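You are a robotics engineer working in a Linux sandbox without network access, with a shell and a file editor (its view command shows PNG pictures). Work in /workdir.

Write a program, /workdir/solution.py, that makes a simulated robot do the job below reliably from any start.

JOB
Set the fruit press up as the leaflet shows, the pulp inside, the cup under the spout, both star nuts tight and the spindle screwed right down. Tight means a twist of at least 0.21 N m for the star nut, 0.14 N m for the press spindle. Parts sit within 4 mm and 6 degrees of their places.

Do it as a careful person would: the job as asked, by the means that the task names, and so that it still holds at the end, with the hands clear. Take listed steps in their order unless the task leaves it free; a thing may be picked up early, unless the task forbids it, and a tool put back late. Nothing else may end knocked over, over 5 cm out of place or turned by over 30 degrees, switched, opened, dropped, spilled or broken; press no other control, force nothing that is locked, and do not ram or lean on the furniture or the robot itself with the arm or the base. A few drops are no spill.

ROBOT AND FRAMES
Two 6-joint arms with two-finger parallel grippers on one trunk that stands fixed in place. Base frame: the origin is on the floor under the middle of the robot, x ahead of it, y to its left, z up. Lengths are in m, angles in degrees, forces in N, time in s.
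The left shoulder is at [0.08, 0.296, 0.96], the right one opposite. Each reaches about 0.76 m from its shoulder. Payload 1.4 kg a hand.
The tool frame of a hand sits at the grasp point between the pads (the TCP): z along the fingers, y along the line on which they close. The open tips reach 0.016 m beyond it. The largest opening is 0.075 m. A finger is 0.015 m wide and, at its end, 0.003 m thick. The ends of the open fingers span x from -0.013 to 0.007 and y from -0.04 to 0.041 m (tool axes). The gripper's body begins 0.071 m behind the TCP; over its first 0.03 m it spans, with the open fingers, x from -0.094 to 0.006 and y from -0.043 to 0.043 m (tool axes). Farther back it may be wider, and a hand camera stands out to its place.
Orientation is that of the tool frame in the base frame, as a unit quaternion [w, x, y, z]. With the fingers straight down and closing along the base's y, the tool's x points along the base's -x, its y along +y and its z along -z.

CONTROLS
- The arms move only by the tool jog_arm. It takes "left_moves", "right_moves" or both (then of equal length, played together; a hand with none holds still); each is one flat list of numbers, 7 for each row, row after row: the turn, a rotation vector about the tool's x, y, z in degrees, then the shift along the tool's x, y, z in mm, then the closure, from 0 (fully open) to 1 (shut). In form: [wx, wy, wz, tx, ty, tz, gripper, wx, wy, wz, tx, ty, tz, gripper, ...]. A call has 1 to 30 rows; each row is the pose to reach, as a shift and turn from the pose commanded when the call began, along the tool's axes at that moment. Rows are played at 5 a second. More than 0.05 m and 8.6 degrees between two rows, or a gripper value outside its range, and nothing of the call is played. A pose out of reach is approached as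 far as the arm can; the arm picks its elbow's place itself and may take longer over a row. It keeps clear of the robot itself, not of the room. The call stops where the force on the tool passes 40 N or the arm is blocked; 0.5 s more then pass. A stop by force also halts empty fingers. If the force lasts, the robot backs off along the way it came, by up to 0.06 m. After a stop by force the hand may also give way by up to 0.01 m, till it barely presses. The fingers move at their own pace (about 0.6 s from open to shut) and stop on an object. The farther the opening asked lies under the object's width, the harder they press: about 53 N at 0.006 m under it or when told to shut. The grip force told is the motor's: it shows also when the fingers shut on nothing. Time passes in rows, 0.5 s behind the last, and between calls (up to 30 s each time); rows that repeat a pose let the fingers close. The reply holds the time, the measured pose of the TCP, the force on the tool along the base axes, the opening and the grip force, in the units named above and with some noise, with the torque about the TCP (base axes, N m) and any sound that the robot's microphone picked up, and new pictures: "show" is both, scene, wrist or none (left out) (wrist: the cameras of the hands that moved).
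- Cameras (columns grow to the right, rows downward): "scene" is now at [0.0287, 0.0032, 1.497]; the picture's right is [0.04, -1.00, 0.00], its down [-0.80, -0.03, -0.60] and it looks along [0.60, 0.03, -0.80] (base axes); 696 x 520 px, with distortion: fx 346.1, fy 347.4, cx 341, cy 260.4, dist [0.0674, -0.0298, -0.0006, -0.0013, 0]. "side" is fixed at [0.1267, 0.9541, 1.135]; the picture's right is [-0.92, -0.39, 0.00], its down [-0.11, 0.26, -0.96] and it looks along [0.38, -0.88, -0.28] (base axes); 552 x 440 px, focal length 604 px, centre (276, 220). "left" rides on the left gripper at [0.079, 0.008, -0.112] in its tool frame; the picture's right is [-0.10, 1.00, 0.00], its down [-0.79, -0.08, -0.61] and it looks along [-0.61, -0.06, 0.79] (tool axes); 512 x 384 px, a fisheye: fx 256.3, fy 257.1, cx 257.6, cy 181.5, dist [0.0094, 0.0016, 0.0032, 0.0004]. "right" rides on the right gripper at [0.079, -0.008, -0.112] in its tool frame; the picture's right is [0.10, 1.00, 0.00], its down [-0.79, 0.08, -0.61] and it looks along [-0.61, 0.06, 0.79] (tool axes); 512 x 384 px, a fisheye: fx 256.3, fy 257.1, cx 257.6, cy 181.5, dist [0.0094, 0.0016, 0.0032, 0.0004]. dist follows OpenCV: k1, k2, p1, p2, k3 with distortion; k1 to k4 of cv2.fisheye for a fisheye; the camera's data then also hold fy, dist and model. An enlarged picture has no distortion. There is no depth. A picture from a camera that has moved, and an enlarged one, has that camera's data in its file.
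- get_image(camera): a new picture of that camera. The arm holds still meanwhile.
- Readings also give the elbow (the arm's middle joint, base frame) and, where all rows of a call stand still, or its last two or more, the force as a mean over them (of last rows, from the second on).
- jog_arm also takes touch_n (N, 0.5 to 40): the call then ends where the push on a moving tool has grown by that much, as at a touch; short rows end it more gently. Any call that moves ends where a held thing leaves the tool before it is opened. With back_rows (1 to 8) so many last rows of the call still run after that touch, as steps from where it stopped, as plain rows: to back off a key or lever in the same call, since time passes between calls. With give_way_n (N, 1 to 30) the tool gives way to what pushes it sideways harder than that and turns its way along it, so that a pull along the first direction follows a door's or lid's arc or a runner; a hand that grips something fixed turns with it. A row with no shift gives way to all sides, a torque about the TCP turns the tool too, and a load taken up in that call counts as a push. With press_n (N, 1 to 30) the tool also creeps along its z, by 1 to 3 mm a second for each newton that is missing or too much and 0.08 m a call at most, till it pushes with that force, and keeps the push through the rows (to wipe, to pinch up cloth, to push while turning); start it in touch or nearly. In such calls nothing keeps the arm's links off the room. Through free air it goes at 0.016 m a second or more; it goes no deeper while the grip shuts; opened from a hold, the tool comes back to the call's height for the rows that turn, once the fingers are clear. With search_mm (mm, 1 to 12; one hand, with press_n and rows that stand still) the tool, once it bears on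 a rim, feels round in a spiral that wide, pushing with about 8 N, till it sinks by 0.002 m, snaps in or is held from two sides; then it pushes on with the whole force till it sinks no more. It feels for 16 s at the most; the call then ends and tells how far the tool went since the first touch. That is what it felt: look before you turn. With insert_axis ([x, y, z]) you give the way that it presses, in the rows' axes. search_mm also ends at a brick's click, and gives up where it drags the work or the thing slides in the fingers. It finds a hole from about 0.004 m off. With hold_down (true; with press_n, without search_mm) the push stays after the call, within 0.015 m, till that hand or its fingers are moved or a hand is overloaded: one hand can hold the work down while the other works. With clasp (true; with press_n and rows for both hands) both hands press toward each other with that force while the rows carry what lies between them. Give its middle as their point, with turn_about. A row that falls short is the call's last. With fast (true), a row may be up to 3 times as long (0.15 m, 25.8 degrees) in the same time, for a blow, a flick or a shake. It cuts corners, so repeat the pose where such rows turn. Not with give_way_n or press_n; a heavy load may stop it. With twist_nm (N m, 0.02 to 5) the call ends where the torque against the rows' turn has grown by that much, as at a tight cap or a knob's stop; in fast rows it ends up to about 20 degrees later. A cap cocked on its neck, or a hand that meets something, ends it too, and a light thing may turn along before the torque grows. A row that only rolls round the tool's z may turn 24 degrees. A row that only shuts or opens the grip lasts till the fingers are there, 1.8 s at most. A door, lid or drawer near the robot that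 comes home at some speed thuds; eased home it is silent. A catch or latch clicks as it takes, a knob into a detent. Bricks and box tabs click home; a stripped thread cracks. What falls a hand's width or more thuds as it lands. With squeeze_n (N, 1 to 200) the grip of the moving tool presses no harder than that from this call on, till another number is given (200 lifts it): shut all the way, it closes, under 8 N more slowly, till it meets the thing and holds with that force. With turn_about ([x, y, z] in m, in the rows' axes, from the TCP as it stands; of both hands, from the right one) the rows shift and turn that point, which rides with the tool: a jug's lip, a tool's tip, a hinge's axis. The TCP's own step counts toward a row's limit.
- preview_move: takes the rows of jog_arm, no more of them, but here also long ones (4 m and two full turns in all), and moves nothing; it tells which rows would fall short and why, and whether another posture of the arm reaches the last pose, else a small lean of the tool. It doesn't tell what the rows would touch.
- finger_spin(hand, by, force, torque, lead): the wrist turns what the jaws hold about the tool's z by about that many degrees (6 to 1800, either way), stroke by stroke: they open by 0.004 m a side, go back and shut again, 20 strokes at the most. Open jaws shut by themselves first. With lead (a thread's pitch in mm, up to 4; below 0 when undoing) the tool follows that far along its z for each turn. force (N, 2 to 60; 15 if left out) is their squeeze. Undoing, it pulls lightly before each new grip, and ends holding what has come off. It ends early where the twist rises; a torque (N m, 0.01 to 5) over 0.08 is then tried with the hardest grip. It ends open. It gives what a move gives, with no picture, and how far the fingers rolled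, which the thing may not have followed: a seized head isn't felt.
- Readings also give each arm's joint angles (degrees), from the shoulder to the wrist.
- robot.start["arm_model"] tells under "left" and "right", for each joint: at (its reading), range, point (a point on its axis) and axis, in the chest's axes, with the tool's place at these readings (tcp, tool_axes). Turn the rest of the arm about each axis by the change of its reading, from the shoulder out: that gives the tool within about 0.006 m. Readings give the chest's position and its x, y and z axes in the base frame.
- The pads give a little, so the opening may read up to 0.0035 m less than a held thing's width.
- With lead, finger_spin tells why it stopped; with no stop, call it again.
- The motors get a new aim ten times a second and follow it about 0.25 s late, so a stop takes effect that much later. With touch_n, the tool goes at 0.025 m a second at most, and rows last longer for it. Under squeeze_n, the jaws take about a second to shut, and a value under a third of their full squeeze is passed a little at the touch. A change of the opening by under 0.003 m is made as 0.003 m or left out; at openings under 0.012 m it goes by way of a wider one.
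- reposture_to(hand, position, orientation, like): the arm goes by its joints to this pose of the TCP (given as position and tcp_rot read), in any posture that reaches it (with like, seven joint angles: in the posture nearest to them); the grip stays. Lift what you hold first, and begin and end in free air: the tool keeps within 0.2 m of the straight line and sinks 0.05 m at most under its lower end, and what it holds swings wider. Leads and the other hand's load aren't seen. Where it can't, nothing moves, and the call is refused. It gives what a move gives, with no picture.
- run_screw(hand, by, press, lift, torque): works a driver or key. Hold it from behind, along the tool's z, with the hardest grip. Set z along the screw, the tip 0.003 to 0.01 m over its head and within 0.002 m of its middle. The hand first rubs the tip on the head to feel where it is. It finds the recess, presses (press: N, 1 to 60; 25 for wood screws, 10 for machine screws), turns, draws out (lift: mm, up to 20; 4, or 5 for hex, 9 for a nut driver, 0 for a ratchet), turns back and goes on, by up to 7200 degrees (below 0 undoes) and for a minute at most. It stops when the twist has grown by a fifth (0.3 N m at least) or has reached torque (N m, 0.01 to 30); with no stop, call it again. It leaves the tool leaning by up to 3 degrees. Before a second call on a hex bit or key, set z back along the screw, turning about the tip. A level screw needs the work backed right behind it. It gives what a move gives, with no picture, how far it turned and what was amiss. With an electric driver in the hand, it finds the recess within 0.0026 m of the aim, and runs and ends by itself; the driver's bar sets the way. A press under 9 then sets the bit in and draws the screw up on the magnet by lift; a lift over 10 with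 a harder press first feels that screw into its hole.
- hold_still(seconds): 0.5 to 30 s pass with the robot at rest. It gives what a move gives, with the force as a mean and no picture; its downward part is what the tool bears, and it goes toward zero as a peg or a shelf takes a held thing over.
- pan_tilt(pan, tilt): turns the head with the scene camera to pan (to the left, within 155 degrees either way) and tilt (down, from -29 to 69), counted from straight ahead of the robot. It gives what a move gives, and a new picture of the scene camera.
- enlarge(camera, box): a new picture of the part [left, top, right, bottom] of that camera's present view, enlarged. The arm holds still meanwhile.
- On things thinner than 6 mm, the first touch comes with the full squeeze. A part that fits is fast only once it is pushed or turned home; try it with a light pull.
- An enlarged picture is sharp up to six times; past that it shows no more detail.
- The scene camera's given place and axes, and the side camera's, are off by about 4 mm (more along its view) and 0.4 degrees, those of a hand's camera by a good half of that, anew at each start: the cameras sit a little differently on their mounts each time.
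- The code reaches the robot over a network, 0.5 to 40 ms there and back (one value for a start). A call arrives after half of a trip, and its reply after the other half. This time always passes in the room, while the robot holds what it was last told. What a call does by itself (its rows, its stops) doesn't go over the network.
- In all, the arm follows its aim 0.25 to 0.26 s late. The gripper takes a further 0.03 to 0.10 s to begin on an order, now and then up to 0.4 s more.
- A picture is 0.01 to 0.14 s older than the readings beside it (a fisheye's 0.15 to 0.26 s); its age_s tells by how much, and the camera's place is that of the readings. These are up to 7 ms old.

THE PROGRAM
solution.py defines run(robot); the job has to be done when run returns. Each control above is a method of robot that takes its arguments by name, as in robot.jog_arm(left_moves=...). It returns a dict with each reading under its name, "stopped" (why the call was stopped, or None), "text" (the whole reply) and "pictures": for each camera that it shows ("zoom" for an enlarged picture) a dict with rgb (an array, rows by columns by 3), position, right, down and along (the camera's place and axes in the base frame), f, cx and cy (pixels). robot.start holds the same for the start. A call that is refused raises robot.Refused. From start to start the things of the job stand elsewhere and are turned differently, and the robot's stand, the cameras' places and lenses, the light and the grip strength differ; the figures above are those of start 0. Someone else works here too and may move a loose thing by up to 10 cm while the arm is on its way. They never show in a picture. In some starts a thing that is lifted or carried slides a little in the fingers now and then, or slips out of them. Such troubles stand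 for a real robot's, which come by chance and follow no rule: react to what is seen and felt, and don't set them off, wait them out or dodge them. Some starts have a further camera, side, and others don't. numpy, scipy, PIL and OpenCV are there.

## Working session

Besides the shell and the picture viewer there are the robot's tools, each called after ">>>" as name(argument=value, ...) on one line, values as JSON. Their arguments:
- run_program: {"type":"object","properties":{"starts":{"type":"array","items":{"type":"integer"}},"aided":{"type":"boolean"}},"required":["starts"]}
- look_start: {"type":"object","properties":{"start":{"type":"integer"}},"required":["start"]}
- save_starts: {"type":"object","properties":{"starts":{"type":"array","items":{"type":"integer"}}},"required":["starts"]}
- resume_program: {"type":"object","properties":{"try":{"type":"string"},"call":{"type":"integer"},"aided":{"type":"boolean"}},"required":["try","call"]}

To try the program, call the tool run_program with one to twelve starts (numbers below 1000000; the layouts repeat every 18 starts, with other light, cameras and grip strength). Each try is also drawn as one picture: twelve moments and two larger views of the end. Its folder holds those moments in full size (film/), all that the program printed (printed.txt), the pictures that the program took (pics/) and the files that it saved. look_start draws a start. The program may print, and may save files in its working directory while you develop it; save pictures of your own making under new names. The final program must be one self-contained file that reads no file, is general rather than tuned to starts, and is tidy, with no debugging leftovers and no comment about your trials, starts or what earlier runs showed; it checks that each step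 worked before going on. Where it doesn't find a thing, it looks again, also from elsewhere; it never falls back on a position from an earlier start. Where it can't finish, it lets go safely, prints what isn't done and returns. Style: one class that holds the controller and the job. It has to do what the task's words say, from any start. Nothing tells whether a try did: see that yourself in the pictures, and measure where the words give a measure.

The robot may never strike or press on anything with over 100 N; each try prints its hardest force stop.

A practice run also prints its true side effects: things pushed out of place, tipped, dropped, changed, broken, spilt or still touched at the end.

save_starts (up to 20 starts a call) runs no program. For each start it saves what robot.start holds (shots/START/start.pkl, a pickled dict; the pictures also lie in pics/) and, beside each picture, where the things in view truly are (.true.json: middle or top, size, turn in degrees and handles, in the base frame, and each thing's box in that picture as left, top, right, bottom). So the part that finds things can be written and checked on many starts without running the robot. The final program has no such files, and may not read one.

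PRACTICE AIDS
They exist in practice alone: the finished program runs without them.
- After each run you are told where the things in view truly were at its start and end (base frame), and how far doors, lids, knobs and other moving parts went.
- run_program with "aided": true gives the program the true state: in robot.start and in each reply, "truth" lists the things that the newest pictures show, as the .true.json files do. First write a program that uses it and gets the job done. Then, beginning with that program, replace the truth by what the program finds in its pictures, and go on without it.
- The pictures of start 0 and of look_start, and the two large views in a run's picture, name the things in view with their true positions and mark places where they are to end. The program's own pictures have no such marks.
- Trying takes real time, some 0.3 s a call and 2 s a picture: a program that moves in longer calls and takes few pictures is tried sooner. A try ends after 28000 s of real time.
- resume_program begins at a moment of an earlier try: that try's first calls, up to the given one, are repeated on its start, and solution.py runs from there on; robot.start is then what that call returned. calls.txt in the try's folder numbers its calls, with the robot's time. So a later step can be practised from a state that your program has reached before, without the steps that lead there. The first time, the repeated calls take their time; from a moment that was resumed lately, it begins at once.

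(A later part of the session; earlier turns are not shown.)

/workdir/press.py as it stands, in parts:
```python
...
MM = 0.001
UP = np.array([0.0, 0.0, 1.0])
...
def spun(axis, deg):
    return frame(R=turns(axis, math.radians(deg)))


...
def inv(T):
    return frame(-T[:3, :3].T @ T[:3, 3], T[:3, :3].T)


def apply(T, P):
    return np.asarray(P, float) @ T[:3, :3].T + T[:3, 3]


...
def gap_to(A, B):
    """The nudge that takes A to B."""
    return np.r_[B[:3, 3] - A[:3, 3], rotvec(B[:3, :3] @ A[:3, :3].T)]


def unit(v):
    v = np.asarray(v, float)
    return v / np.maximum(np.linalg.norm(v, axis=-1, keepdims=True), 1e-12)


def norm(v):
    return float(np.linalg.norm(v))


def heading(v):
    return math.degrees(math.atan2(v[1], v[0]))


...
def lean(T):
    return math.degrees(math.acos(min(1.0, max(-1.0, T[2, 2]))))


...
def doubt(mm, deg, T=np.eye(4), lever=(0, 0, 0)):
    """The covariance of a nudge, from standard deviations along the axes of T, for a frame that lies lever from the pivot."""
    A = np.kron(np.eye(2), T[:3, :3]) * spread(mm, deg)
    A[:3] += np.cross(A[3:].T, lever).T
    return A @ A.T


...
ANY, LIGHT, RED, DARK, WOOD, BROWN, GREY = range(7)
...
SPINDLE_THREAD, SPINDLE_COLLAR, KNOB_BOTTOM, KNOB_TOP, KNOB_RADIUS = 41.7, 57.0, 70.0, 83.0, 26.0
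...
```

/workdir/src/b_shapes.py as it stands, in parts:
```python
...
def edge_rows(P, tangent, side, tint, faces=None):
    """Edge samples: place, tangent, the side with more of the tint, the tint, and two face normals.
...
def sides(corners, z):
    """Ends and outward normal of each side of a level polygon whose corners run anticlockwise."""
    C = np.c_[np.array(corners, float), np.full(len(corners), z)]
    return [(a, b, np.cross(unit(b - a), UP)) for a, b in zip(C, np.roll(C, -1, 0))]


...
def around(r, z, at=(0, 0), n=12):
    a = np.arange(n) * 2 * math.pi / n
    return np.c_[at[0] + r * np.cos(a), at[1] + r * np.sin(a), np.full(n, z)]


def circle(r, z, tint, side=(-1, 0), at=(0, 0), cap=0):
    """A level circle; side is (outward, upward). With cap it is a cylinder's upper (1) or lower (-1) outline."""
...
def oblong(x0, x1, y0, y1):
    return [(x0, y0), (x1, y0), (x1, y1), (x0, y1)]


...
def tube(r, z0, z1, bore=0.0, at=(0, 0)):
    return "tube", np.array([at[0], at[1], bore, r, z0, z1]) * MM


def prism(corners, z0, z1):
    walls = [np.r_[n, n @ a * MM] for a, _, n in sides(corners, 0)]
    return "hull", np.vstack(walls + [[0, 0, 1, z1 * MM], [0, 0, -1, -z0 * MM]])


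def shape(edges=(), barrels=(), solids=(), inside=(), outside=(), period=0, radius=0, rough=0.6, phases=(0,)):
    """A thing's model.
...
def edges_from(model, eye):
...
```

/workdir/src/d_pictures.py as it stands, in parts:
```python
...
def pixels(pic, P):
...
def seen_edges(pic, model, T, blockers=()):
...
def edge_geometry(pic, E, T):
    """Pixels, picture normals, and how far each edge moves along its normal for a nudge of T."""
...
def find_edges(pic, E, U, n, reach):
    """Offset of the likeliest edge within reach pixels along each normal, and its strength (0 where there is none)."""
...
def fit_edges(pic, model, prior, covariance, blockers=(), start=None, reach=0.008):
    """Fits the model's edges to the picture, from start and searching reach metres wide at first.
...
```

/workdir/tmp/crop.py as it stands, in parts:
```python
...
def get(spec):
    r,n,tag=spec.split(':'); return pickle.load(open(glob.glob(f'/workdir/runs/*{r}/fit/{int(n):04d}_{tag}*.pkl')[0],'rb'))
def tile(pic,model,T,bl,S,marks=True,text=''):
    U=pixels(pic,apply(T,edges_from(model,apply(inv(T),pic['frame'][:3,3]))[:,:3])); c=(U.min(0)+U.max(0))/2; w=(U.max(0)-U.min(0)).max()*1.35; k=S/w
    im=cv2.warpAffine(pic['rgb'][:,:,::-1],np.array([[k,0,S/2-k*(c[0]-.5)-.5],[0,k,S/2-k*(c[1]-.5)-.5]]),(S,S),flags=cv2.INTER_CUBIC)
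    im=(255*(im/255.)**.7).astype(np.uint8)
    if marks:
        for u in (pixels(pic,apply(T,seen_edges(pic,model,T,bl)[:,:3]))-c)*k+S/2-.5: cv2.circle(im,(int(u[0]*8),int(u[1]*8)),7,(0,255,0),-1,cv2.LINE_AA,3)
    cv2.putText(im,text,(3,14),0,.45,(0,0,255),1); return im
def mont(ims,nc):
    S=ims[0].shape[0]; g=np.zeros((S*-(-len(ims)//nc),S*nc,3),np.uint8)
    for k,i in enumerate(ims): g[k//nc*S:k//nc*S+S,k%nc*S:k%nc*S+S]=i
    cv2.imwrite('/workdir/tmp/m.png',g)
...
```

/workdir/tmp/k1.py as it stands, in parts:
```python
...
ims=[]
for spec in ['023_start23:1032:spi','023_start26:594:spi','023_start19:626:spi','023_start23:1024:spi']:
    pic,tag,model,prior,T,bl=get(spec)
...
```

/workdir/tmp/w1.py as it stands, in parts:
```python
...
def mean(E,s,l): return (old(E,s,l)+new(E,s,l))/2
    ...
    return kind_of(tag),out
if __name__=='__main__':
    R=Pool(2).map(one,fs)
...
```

View /workdir/tmp/m.png

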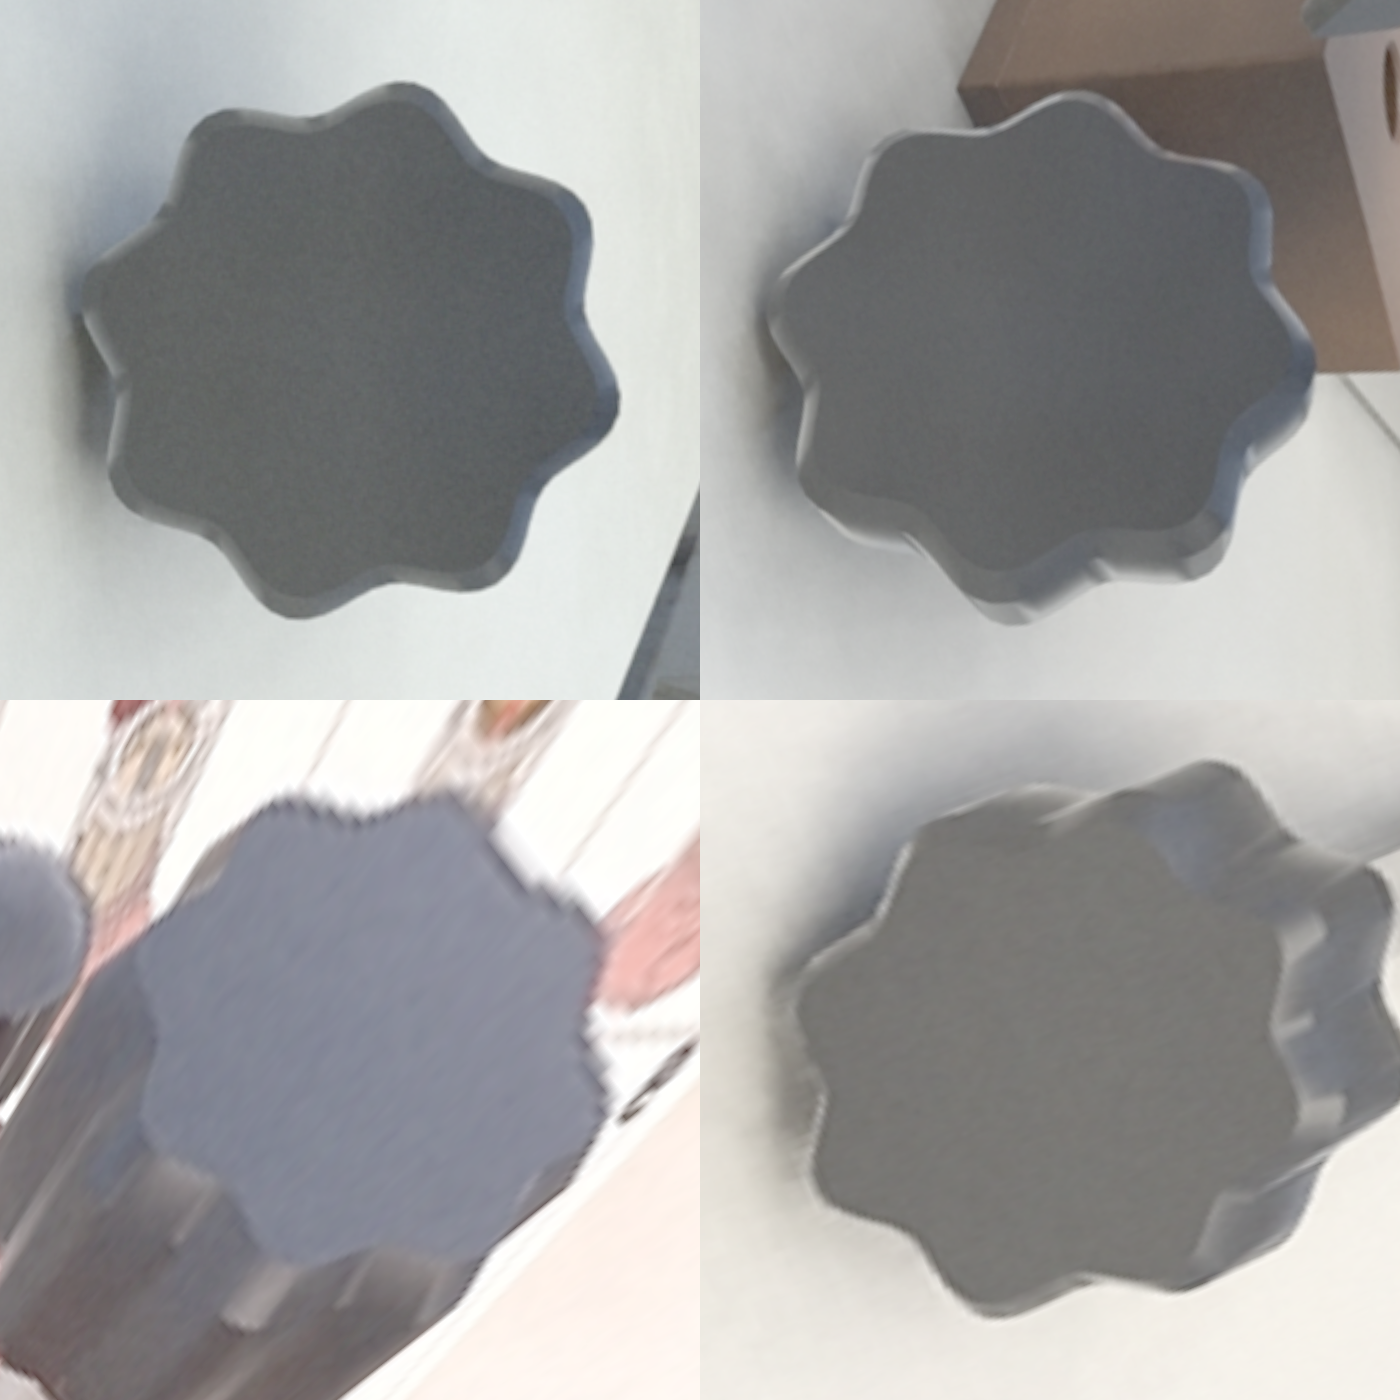

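```bash
cd /workdir && cat > tmp/dim.py <<'E'
import sys; sys.path.insert(0,'/workdir/tmp')
from crop import *
np.set_printoptions(suppress=True,linewidth=200,precision=2)
def fitdims(make,p0,data,names,iters=8,sig=None):
    """data: list of [pic,T,cov,bl]; pose prior stays at the first T"""
    p=np.array(p0,float); p0=p.copy(); pri=[d[1].copy() for d in data]
    for it in range(iters):
        m=make(p); ms=[make(p+.01*e) for e in np.eye(len(p))]
        A=np.diag(1/np.array(sig or [2.0]*len(p))**2); b=A@(p0-p); sh=[]
        for d,P0 in zip(data,pri):
            pic,T,cov,bl=d; T,s,_=fit_edges(pic,m,P0,cov,bl,T,.002); d[1]=T; sh.append(s)
            eye=apply(inv(T),pic['frame'][:3,3]); E0=edges_from(m,eye); E=seen_edges(pic,m,T,bl)
            idx=[int(np.argmin(np.abs(E0-e).sum(1))) for e in E]
            if len(E)<12 or s<.45: continue
            U,n,J=edge_geometry(pic,E,T); sc=pic['f']/norm(T[:3,3]-pic['frame'][:3,3])
            r,st=find_edges(pic,E,U,n,max(2.5,(1.5 if it<4 else .9)*MM*sc))
            Es=[edges_from(mm,eye) for mm in ms]
            K=np.stack([((pixels(pic,apply(T,e[idx,:3]))-U)*n).sum(1)/.01 if len(e)==len(E0) else 0*r for e in Es],1)
            w=np.sqrt(st.clip(0,.2)/.2)/(1+(r/(.3*MM*sc))**2)/(.3*MM*sc)**2*min(1,60/len(E))
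            Hxx=J.T@(J*w[:,None])+np.linalg.inv(cov); Hxp=J.T@(K*w[:,None]); gx=J.T@(w*r)-np.linalg.solve(cov,gap_to(P0,T))
            A+=K.T@(K*w[:,None])-Hxp.T@np.linalg.solve(Hxx,Hxp); b+=K.T@(w*r)-Hxp.T@np.linalg.solve(Hxx,gx)
        p+=np.linalg.solve(A,b); print(it,'share %.3f'%np.mean(sh),p,flush=True)
    print(dict(zip(names,zip(p.round(2),np.sqrt(np.diag(np.linalg.inv(A))).round(2))))); return p
E
cat > tmp/dim_sp.py <<'E'
from dim import *
def make(p):
    r0,r1,ex,kb,kt,ch,col,cr,nk,sr,tip,nr=p
    star=around(1,0,n=64)[:,:2]*(r0+(r1-r0)*np.abs(np.sin(np.arange(64)*math.pi/8))**ex)[:,None]
    knob=[edge_rows([(a+b)/2],unit(b-a),unit(-n-cap),DARK,(n,cap)) for z,cap in((kb,-UP),(kt-ch,UP)) for a,b,n in sides(star,z)]
    knob+=[edge_rows([(a+b)/2],unit(b-a),-n,ANY) for a,b,n in sides(star*(1-ch/25),kt)]
    def ring(r,*a,**k):
        E=circle(10,*a,**k); E[:,:2]*=r/10; return E
    return shape([*knob,ring(tip,0,ANY,cap=-1),ring(cr,col,ANY,cap=-1),ring(cr,nk,ANY)],[(0,0,sr,4,SPINDLE_THREAD,ANY),(0,0,nr,63,69,DARK)],
      [tube(4.6,0,57),tube(8.8,57,70),tube(23,70,82)],radius=88,rough=.5)
data=[];m0=make([23.2,27,1.3,70.7,83,1.2,57,10,62,4.9,2.5,9])
lying='19:599 20:573 21:661 22:603 23:874 24:560 29:628 23:1017 29:737'.split()
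seated='19:623 19:626 19:658 19:756 20:589 20:593 20:626 20:727 21:691 21:694 21:791 22:622 22:624 22:699 24:587 24:590 24:693 29:773 29:777 29:857'.split()
for s in lying+seated:
    pic,tag,model,prior,T,bl=get('023_start'+s+':spi')
    if s in lying: cov=doubt((1,1,.7),(.7,.7,2))+doubt(0,(0,0,8),T)
    else: T=prior[0]; cov=doubt((.4,.4,1.5),(.4,.4,8))
    best=max((fit_edges(pic,m0,T@spun(2,a),cov,bl,reach=.003) for a in range(0,45,5)),key=lambda f:f[1])
    T1=T@spun(2,heading((inv(T)@best[0])[:3,0])); data.append([pic,T1,cov,bl])
p=fitdims(make,[23.2,27,1.3,70.7,83,1.2,57,10,62,4.9,2.5,9],data,'r0 r1 ex kb kt ch col cr nk sr tip nr'.split())
mont([tile(d[0],make(p),d[1],d[3],250) for d in data[:24]],6)
E
cd tmp && timeout 500 python3 dim_sp.py
```

```text
0 share 0.547 [23.03 26.71  1.45 70.52 83.15  0.93 56.92 10.06 62.    5.    2.69  9.45]
1 share 0.579 [22.86 26.46  1.66 70.3  83.24  0.65 56.86 10.09 61.97  5.07  2.86  9.56]
2 share 0.616 [22.65 26.19  1.8  70.08 83.28  0.38 56.82 10.11 61.95  5.11  2.93  9.61]
3 share 0.642 [22.42 25.92  1.88 69.85 83.29  0.19 56.77 10.13 61.92  5.14  2.96  9.61]
4 share 0.658 [22.22 25.72  1.89 69.68 83.29  0.08 56.74 10.13 61.9   5.15  2.97  9.62]
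5 share 0.670 [22.06 25.56  1.9  69.53 83.29  0.04 56.7  10.12 61.87  5.16  2.99  9.61]
6 share 0.688 [21.91 25.43  1.91 69.39 83.3   0.02 56.67 10.11 61.84  5.16  3.02  9.6 ]
7 share 0.704 [21.78 25.3   1.91 69.26 83.33  0.02 56.64 10.11 61.81  5.17  3.02  9.6 ]
{'r0': (np.float64(21.78), np.float64(0.07)), 'r1': (np.float64(25.3), np.float64(0.05)), 'ex': (np.float64(1.91), np.float64(0.11)), 'kb': (np.float64(69.26), np.float64(0.11)), 'kt': (np.float64(83.33), np.float64(0.11)), 'ch': (np.float64(0.02), np.float64(0.03)), 'col': (np.float64(56.64), np.float64(0.11)), 'cr': (np.float64(10.11), np.float64(0.06)), 'nk': (np.float64(61.81), np.float64(0.11)), 'sr': (np.float64(5.17), np.float64(0.04)), 'tip': (np.float64(3.02), np.float64(0.14)), 'nr': (np.float64(9.6), np.float64(0.09))}
```

View /workdir/tmp/m.png

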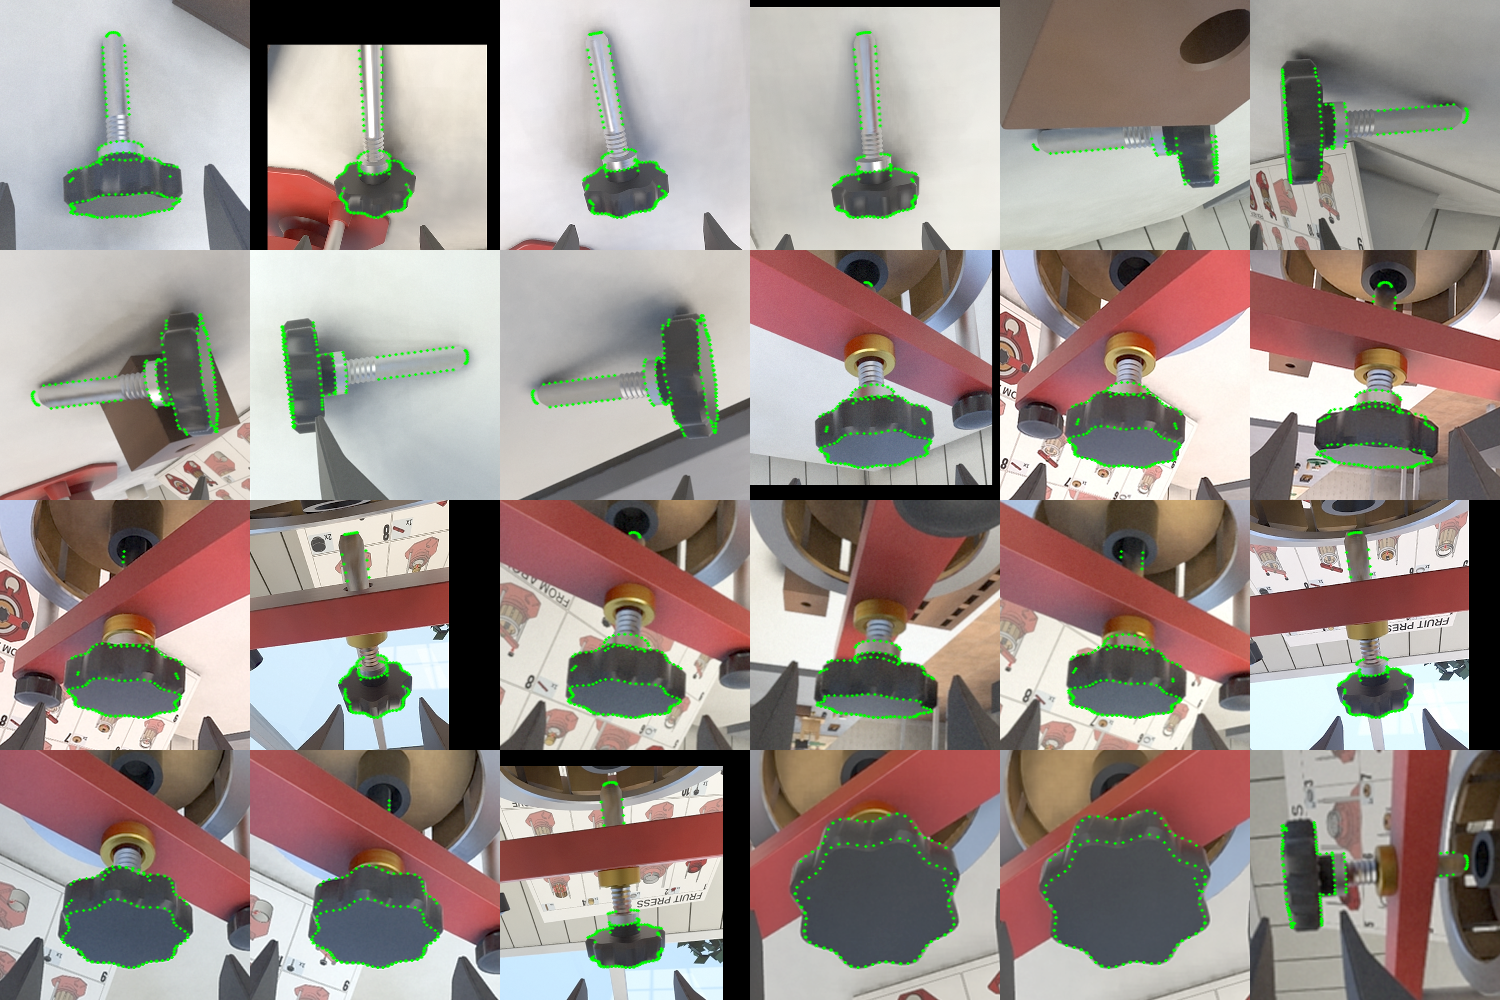

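```bash
cd /workdir/tmp && cat > dim_sp.py <<'E'
from dim import *
def make(p):
    r0,r1,ex,kb,kt,ch,col,cr,nk,sr,tip,nr=p
    star=around(1,0,n=48)[:,:2]*(r0+(r1-r0)*np.abs(np.sin(np.arange(48)*math.pi/6))**ex)[:,None]
    knob=[edge_rows([(a+b)/2],unit(b-a),unit(-n-cap),DARK,(n,cap)) for z,cap in((kb+ch,-UP),(kt-ch,UP)) for a,b,n in sides(star,z)]
    knob+=[edge_rows([(a+b)/2],unit(b-a),-n,ANY) for a,b,n in sides(star*(1-ch/25),kt)[::2]]
    def ring(r,*a,**k):
        E=circle(10,*a,**k); E[:,:2]*=r/10; return E
    return shape([*knob,ring(tip,0,ANY,cap=-1),ring(cr,col,ANY,cap=-1),ring(cr,nk,ANY)],[(0,0,sr,4,SPINDLE_THREAD,ANY),(0,0,nr,63,69,DARK)],
      [tube(4.6,0,57),tube(8.8,57,70),tube(24,70,82)],radius=88,rough=.5)
P0=[23.2,26.8,1.6,69.3,83.3,1.4,56.6,10.1,61.8,5.15,3,9.6]
data=[];m0=make(P0)
lying='19:599 20:573 21:661 22:603 23:874 24:560 29:628 23:1017 29:737'.split()
seated='19:623 19:626 19:658 19:756 20:589 20:593 20:626 20:727 21:691 21:694 21:791 22:622 22:624 22:699 24:587 24:590 24:693 29:773 29:777 29:857'.split()
for s in lying+seated:
    pic,tag,model,prior,T,bl=get('023_start'+s+':spi')
    if s in lying: cov=doubt((1,1,.7),(.7,.7,2))+doubt(0,(0,0,8),T)
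    else: T=prior[0]; cov=doubt((.4,.4,1.5),(.4,.4,8))
    best=max((fit_edges(pic,m0,T@spun(2,a),cov,bl,reach=.003) for a in range(0,45,5)),key=lambda f:f[1])
    T1=T@spun(2,heading((inv(T)@best[0])[:3,0])); data.append([pic,T1,cov,bl])
p=fitdims(make,P0,data,'r0 r1 ex kb kt ch col cr nk sr tip nr'.split(),sig=[.3,.2,.5,1,1,.03,1,1,1,1,1,1])
mont([tile(d[0],make(p),d[1],d[3],375) for d in data[5:9]+data[9:29:3]],4)
for d in data[:9]: print(d[1][2,3]*1e3,lean(d[1]))
E
timeout 500 python3 dim_sp.py
```

```text
0 share 0.617 [23.02 26.65  1.74 69.17 83.43  1.34 56.62 10.11 61.81  5.16  3.05  9.62]
1 share 0.650 [22.9  26.54  1.84 69.05 83.54  1.32 56.63 10.1  61.83  5.17  3.03  9.63]
2 share 0.657 [22.84 26.44  1.98 68.89 83.6   1.31 56.62 10.11 61.81  5.17  3.04  9.63]
3 share 0.675 [22.8  26.37  2.14 68.76 83.64  1.3  56.62 10.1  61.8   5.17  3.05  9.63]
4 share 0.683 [22.76 26.32  2.26 68.66 83.65  1.3  56.6  10.08 61.78  5.17  3.08  9.63]
5 share 0.692 [22.72 26.27  2.33 68.58 83.65  1.29 56.58 10.07 61.77  5.17  3.11  9.63]
6 share 0.694 [22.68 26.24  2.36 68.52 83.66  1.29 56.57 10.05 61.76  5.17  3.12  9.63]
7 share 0.693 [22.65 26.23  2.39 68.48 83.67  1.29 56.57 10.04 61.76  5.17  3.13  9.63]
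{'r0': (np.float64(22.65), np.float64(0.07)), 'r1': (np.float64(26.23), np.float64(0.06)), 'ex': (np.float64(2.39), np.float64(0.18)), 'kb': (np.float64(68.48), np.float64(0.1)), 'kt': (np.float64(83.67), np.float64(0.1)), 'ch': (np.float64(1.29), np.float64(0.02)), 'col': (np.float64(56.57), np.float64(0.1)), 'cr': (np.float64(10.04), np.float64(0.05)), 'nk': (np.float64(61.76), np.float64(0.1)), 'sr': (np.float64(5.17), np.float64(0.03)), 'tip': (np.float64(3.13), np.float64(0.12)), 'nr': (np.float64(9.63), np.float64(0.08))}
747.2060057335282 72.321462513298
742.630400943857 72.02991796671208
746.6753858246163 72.57925273482853
743.5415259479381 73.02376594195353
745.9790220440105 72.66480301156247
745.7531277717467 72.98306873991491
744.1594966174979 72.64481492792072
746.3980568893214 72.32872503284771
746.0966076491009 71.97224010467363
```

View /workdir/tmp/m.png

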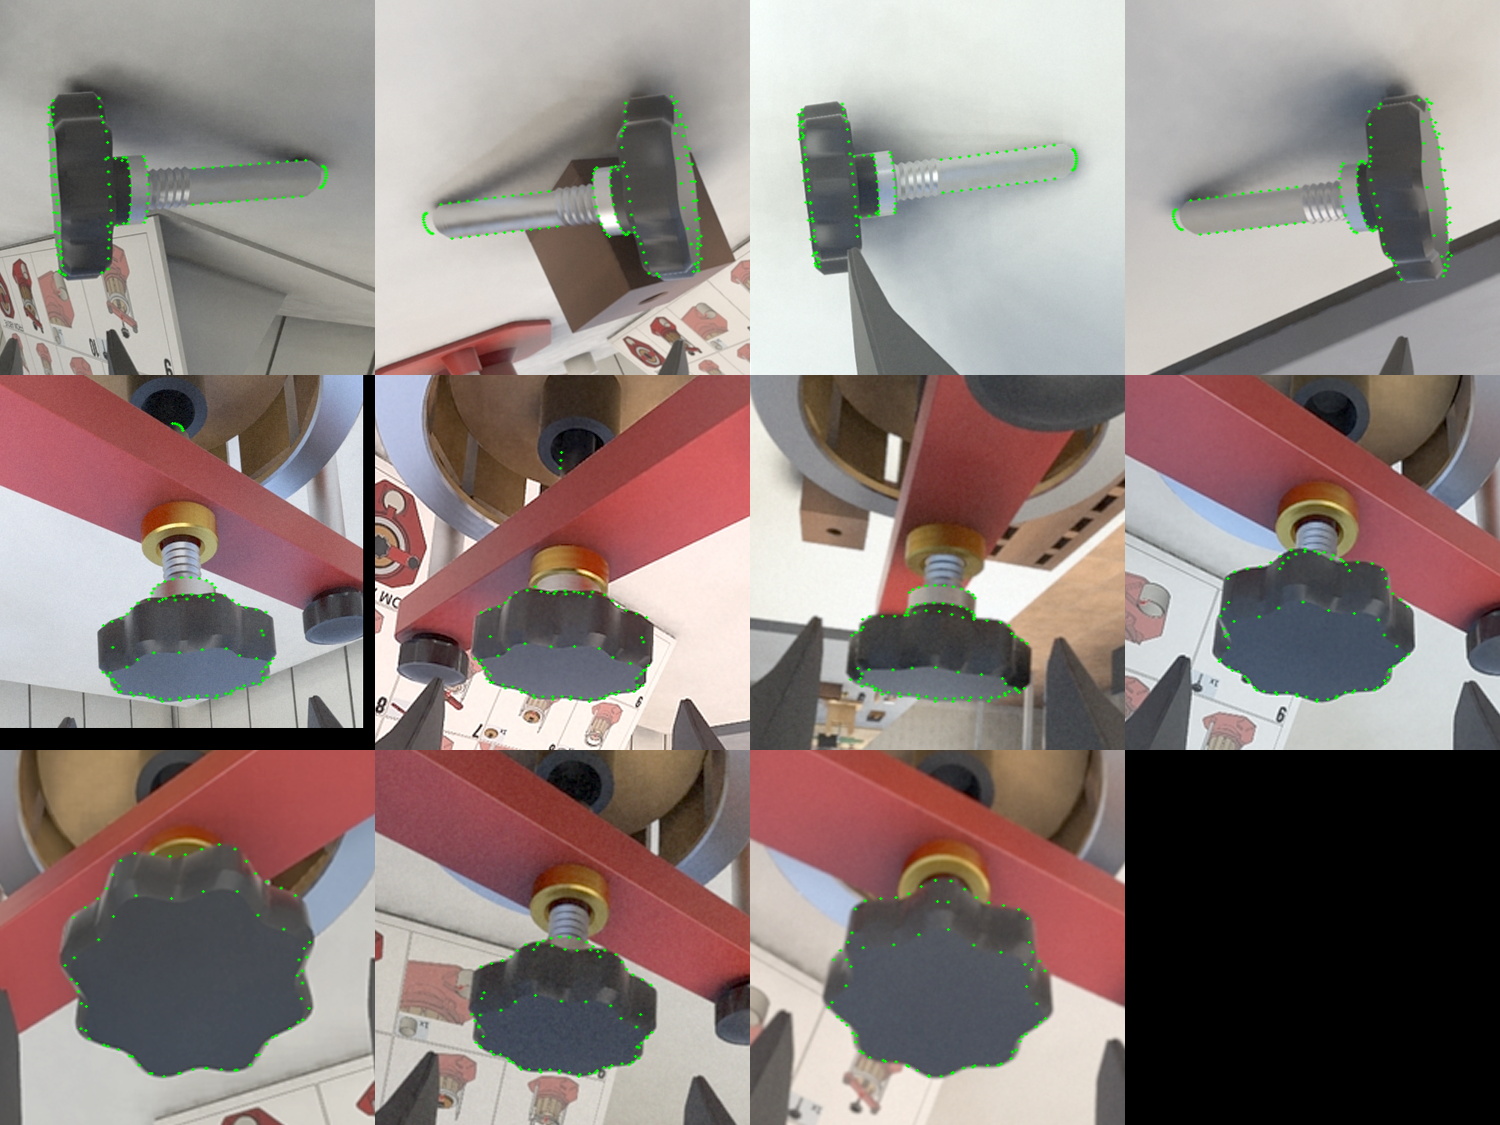

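```bash
cd /workdir/tmp && grep -h -A6 "CHOOSE spindle" ../runs/023_start*/log.txt | grep close | awk '{print $6}' | tr '\n' ' '; cat > dim_st.py <<'E'
from dim import *
import re
def make(p):
    W,Th,L,c,cb=p; sec=oblong(-W/2,W/2,-Th/2,Th/2); out=[]
    def ln(a,b,side,tint,faces,n):
        return edge_rows(a+(b-a)*((np.arange(n)+.5)/n)[:,None],unit(b-a),unit(side),tint,faces)
    for z,cap,k in ((0,-UP,cb),(L,UP,c)):
        for a,b,n in sides(sec,z):
            t=unit(b-a)*1.8; m=unit(n+cap)
            out+=[ln(a+t-k*cap,b-t-k*cap,-n-cap,WOOD,(n,m),8),ln(a+t-k*n,b-t-k*n,-n-cap,WOOD,(m,cap),8)]
            if z: out+=[ln(a+t-k*n,b-t-k*n,-n-cap,ANY,None,5),ln(a+t-k*cap,b-t-k*cap,-n-cap,ANY,None,5)]
    w=sides(sec,0)
    out+=[ln(b+3*UP,b+(L-3)*UP,-n-m,WOOD,(n,m),18) for (_,b,n),(_,_,m) in zip(w,w[1:]+w[:1])]
    return shape(out,[],[prism(oblong(-11.5,11.5,-4,4),1,89)],radius=92,rough=.4)
if __name__=='__main__':
  P0=[24,9,90,1.4,1.4]; data=[]; m0=make(P0)
  for s in (19,20,21,22,24,26,29,30):
    for l in open(f'/workdir/runs/023_start{s}/log.txt'):
        m=re.match(r'\[(\d+) .*SITS (stave\d) True',l)
        if m and len(data)<200:
            pic,tag,model,prior,T,bl=get(f'023_start{s}:{m[1]}:{m[2]}'); cov=doubt((.5,.5,.5),(.5,.5,1))
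            data.append([pic,prior[0],cov,bl])
  p=fitdims(make,P0,data,'W T L c cb'.split(),iters=6,sig=[.5,.5,1,.5,.5])
  mont([tile(d[0],make(p),d[1],d[3],375) for d in data[::7][:12]],4)
E
timeout 500 python3 dim_st.py
```

```text
53.0 53.0 53.6 52.7 14.4 14.6 52.7 14.5 14.5 0 share 0.783 [24.01  8.99 90.13  1.44  1.4 ]
1 share 0.784 [24.02  8.99 90.14  1.46  1.4 ]
2 share 0.783 [24.02  8.99 90.14  1.47  1.4 ]
3 share 0.785 [24.02  8.99 90.15  1.47  1.4 ]
4 share 0.785 [24.02  8.99 90.15  1.48  1.4 ]
5 share 0.781 [24.02  8.98 90.15  1.48  1.4 ]
{'W': (np.float64(24.02), np.float64(0.04)), 'T': (np.float64(8.98), np.float64(0.02)), 'L': (np.float64(90.15), np.float64(0.08)), 'c': (np.float64(1.48), np.float64(0.01)), 'cb': (np.float64(1.4), np.float64(0.5))}
```

View /workdir/tmp/m.png

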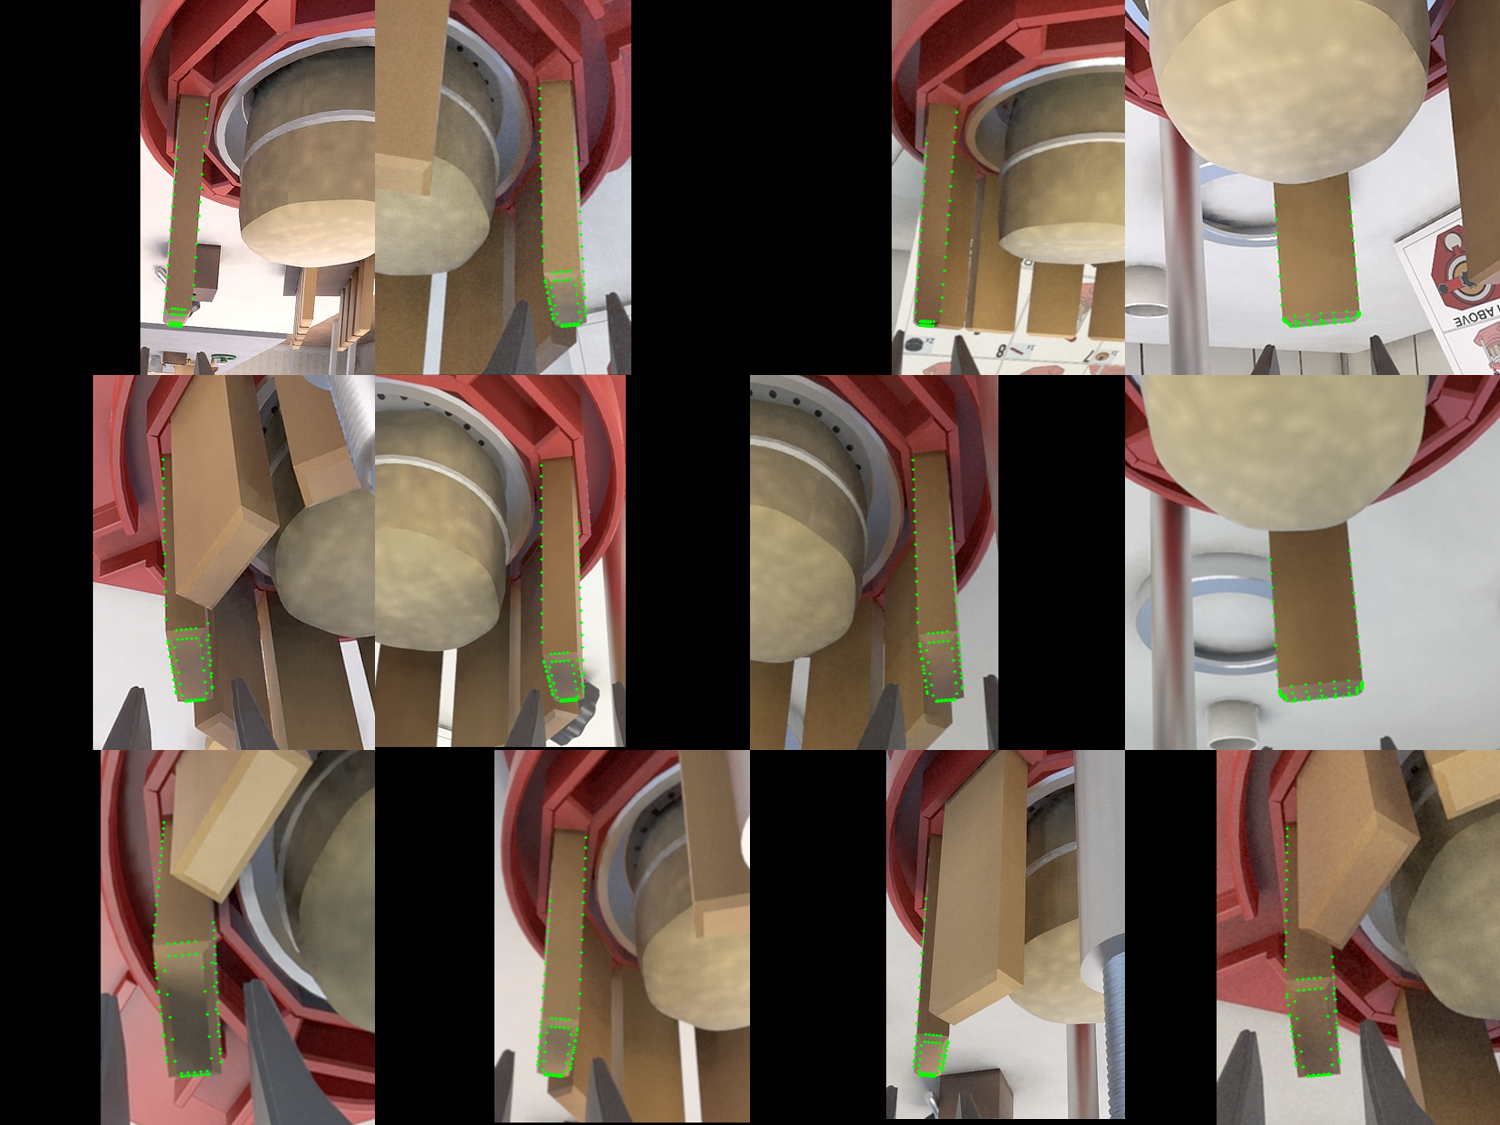

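```bash
cd /workdir/tmp && cat > z1.py <<'E'
from crop import *
ims=[]
for s in ['25:492','30:146','25:390','23:397','25:85','25:169']:
    pic,tag,model,prior,T,bl=get('023_start'+s+':stave'); c=pixels(pic,T[:3,3]); S=400; k=S/(40*MM*pic['f']/norm(T[:3,3]-pic['frame'][:3,3]))
    im=cv2.warpAffine(pic['rgb'][:,:,::-1],np.array([[k,0,S/2-k*c[0]],[0,k,S/2-k*c[1]]]),(S,S),flags=cv2.INTER_CUBIC); ims.append((255*(im/255.)**.7).astype(np.uint8))
mont(ims,3)
E
timeout 100 python3 z1.py
```

```text
(no output)
```

View /workdir/tmp/m.png

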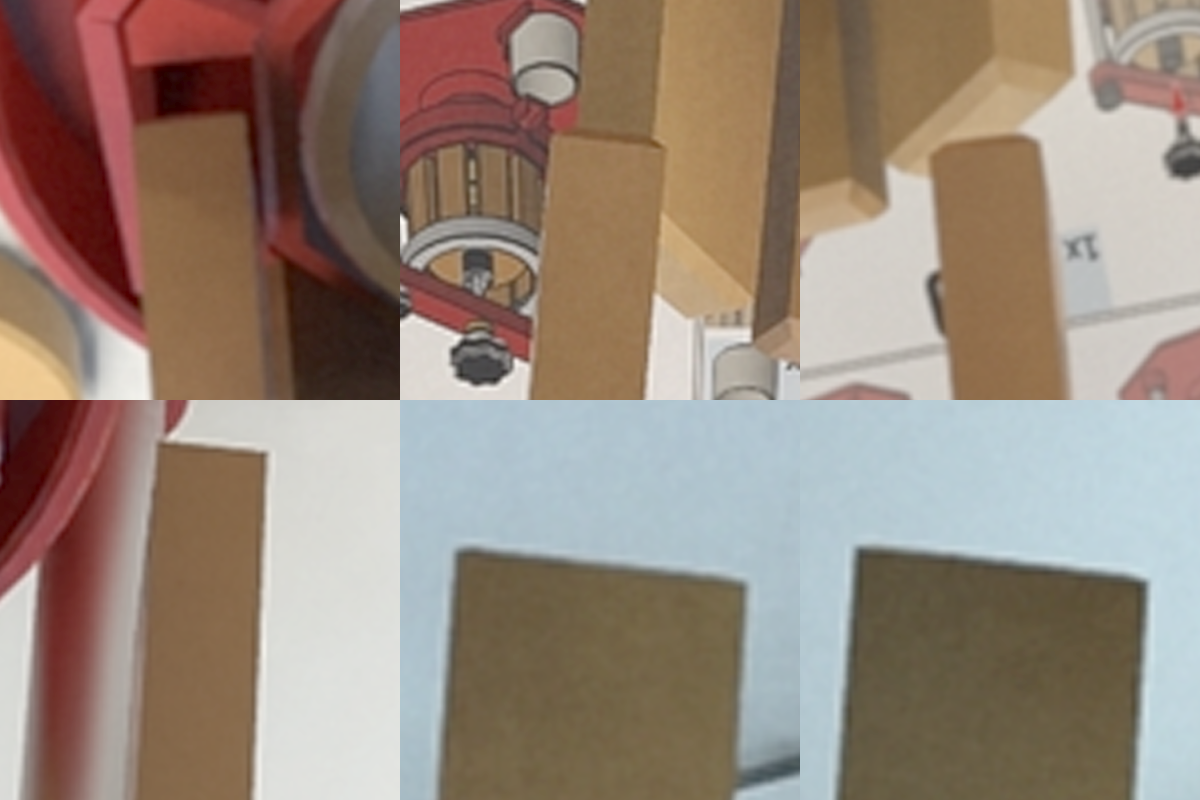

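```bash
cd /workdir && grep -B7 "not between the fingers" runs/023_start2[13]/log.txt | cut -c14-150 | cut -d- -f2- | head -40; echo; sed -n '212,240p' runs/023_start25/log.txt | cut -c1-130; echo; grep -B16 -m1 "not seen in its place" runs/023_start27/log.txt | cut -c1-130; grep -B4 -A3 '!!' runs/023_start21/log.txt | cut -c1-170 | grep -B4 -A3 -i "force" | head -20
```

```text
[323 635s] SITS stave6 True
[323 635s] CHECKPOINT 12 cpu 87
[323 635s] CHOOSE hoop -> seat right tilt 6 w 15.5 drop 0 via (0, 0, 30) effort 0.7 at 546.6 -265.6
[328 652s]   measure hoop 0.83 0.1 -1.5 -2.0 -0.0 0.0 -0.0
[330 655s]   glide 3.8 0.8 -29.3 err -6.5 -1.1 8.8 -0.2 1.3 0.0 F -1.1 -0.2 7.7 
[335 663s]   settle False 5 -6.7 -1.2 8.8 -0.2 1.3 0.0 -> 1.0 -1.1 7.1 -1.1 -0.2 -0.1
[337 665s]   close 2 gap 0.0 1.2
t21/log.txt:PRINT Trying again: the hoop is not between the fingers. 

[350 684s] CHOOSE hoop -> seat right tilt 0 w 15.5 drop 0 via (0, 0, 30) effort 0.7 at 571.6 -264.7
[352 690s]   measure hoop 0.87 0.9 0.4 -1.7 -0.0 -0.0 0.0
[354 691s]   !! stopped in row 4 (right hand): the force on the tool passed its limit at 40 N (the readings are from after th
[355 693s]   fix_aim set()
[355 693s]   glide -10.2 -0.7 -32.4 err 12.5 0.6 10.7 0.3 -2.9 -0.1 F -1.8 0.4 -0.5 
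[360 700s]   settle False 5 13.0 0.6 10.7 0.3 -2.9 -0.1 -> 10.1 0.5 7.8 0.4 -3.1 0.4
[362 703s]   close 2 gap 0.0 0.1
t21/log.txt:PRINT Trying again: the hoop is not between the fingers. 

[578 1038s] SITS stave6 True
[578 1038s] CHECKPOINT 12 cpu 115
[578 1038s] CHOOSE hoop -> seat right tilt 0 w 15.5 drop 0 via (0, 0, 30) effort 0.7 at 553.8 -292.1
[583 1055s]   measure hoop 0.81 0.1 -0.9 -0.8 0.0 0.0 0.0
[585 1058s]   glide 4.0 1.3 -28.2 err -7.6 -1.1 8.2 -0.2 1.2 0.0 F -4.5 -0.6 8.9 
[590 1066s]   settle False 5 -7.8 -1.1 8.2 -0.2 1.2 0.0 -> -7.7 -2.0 7.5 -1.0 1.2 0.1
[591 1067s]   close 1 gap 0.0 24.2
t23/log.txt:PRINT Trying again: the hoop is not between the fingers. 

[228 404s]   measure stave6 0.94 -0.3 0.0 0.1 -0.0 0.2 -0.0
[229 406s]   glide -0.2 -0.4 -2.5 err -0.8 1.0 -0.6 0.3 0.1 -0.1 F 0.4 0.7 5.2 
[231 409s] CHOOSE stave6 -> slot6 right tilt 48 w 24 drop 0 via (0, 28, 36) effort 1.5 at 484.5 -441.8
[233 411s]   measure stave6 0.90 -1.7 1.4 -0.5 -0.5 -0.0 -0.0
[235 414s]   glide 3.0 -2.2 -28.4 err -1.3 -0.2 -1.5 0.0 0.2 -0.2 F -0.4 -0.6 4.4 
[236 416s]   settle True 1 -1.3 -0.3 -1.5 0.0 0.2 -0.2 -> -0.3 -0.1 -1.0 -0.1 0.0 -0.1
[237 417s]   close 1 gap 23.2 36.3
[240 424s]   base right True share 0.88 moved 0.4 0.2 0.4 0.0 -0.0 0.0 | base 0.1 0.0 -0.0 0.0
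[240 424s]   measure stave6 1.00 0.3 2.2 -0.1 0.9 -0.1 -0.1
[242 428s]   glide -0.9 -0.8 -4.5 err 0.5 1.2 0.5 0.3 -0.2 -0.0 F -0.7 -0.5 2.2 
[243 428s]   base right True share 0.80 moved 0.3 -0.1 -0.3 0.0 -0.0 -0.0 | base 0.1 -0.0 -0.2 -0.0
[243 428s]   measure stave6 1.00 0.2 0.3 -0.1 0.1 -0.0 -0.0
[248 436s]   settle True 5 0.4 1.7 0.7 0.4 -0.2 -0.0 -> -0.2 0.0 -0.1 -0.2 -0.5 1.2
[249 437s]   glide 0.7 -0.2 -8.9 err 1.4 0.8 3.8 0.2 -0.3 -0.2 F -1.0 0.2 4.5 
[250 437s]   measure base 0.79 0.4 -0.6 0.0 0.0 -0.1 -0.0
[250 437s]   measure stave6 1.00 0.1 0.4 0.1 -1.1 0.9 -0.2
[250 437s]   seen_inside False
[251 439s]   glide -1.0 -0.5 5.3 err 0.4 0.0 -1.4 0.0 0.0 -0.0 F 0.0 1.1 -3.9 
[252 439s]   base right True share 0.80 moved 0.6 -0.1 0.1 -0.0 -0.0 0.0 | base 0.2 -0.1 -0.1 0.0
[252 439s]   measure stave6 1.00 0.1 0.9 0.1 0.2 0.1 -0.0
[254 442s]   settle True 2 0.0 1.0 -1.4 0.2 0.1 -0.1 -> 0.1 0.1 -1.4 0.2 0.5 -0.8
[255 444s]   glide -0.6 0.1 -7.6 err 0.9 2.3 1.8 0.6 -0.3 -0.0 F 1.1 0.7 3.8 
[256 446s]   glide -0.5 -1.5 -12.9 err 1.5 1.7 0.3 0.4 -0.3 -0.0 F -1.2 0.6 2.3 
[259 449s]   base right True share 0.81 moved 0.3 -0.0 0.0 -0.0 -0.0 0.0 | base 0.1 -0.0 -0.0 0.0
[259 449s]   measure stave6 0.94 0.3 0.9 -1.7 -0.6 0.7 -0.0
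[259 449s]   sight right stave6 True
[259 449s] SITS stave6 True
[259 449s] CHECKPOINT 04 cpu 54
[259 449s] CHOOSE stave0 -> slot5 right tilt 54 w 24 drop 11 via (0, 0, 100) effort 3.3 at 458.2 84.0

[212 456s]   measure stave8 0.78 -0.1 -0.3 0.1 0.4 0.2 -0.9
[214 459s]   glide -1.4 -1.6 -8.9 err 1.9 0.1 3.2 -0.2 -0.2 0.1 F 0.5 0.4 3.8 
[215 459s]   base left True share 0.68 moved -0.0 -0.2 0.0 0.0 0.0 0.0 | base -0.0 -0.1 -0.0 0.0
[215 459s]   measure stave8 0.70 0.0 0.1 0.0 0.1 0.0 -0.0
[215 459s]   measure stave8 0.91 -7.8 5.2 -10.2 1.5 2.1 -0.3
[220 468s]   settle True 5 -5.7 5.8 -7.0 1.0 1.6 0.7 -> -1.1 0.7 -0.8 -0.1 0.5 0.0
[221 469s]   glide 0.3 -0.9 -8.2 err 0.0 1.5 -0.3 0.3 0.0 0.3 F 10.3 -3.9 0.8 
[222 471s]   glide -0.1 -1.1 -11.0 err -0.1 0.8 6.9 0.1 0.0 0.1 F 3.2 -1.6 9.8 
[223 471s]   measure base 0.65 0.3 -0.3 -0.5 -0.0 0.0 -0.1
[223 471s]   measure stave8 0.82 0.1 0.1 -0.3 -0.1 0.0 -0.3
[223 471s]   seen_inside True
[226 475s]   base left True share 0.52 moved 0.6 -0.2 -0.1 -0.0 -0.0 0.0 | base 0.2 -0.0 0.0 -0.0
[226 475s]   measure stave8 0.32 -1.4 -1.6 -0.1 0.5 -0.4 -0.2
[226 475s]   measure stave8 0.40 0.0 -3.2 12.1 3.9 4.5 -1.5
[226 475s]   sight left stave8 False
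[226 475s] SITS stave8 False
PRINT Trying again: the stave8 is not seen in its place. 
[350 684s] inspect hoop 572.5 -263.1 True 571.6 -264.7 742.8
[350 684s] FOUND hoop 571.6 -264.7 742.8 lean 0
[350 684s] CHOOSE hoop -> seat right tilt 0 w 15.5 drop 0 via (0, 0, 30) effort 0.7 at 571.6 -264.7
[352 690s]   measure hoop 0.87 0.9 0.4 -1.7 -0.0 -0.0 0.0
[354 691s]   !! stopped in row 4 (right hand): the force on the tool passed its limit at 40 N (the readings are from after the stop); the commanded pose is now the measur
[355 693s]   fix_aim set()
[355 693s]   glide -10.2 -0.7 -32.4 err 12.5 0.6 10.7 0.3 -2.9 -0.1 F -1.8 0.4 -0.5 
[360 700s]   settle False 5 13.0 0.6 10.7 0.3 -2.9 -0.1 -> 10.1 0.5 7.8 0.4 -3.1 0.4
```

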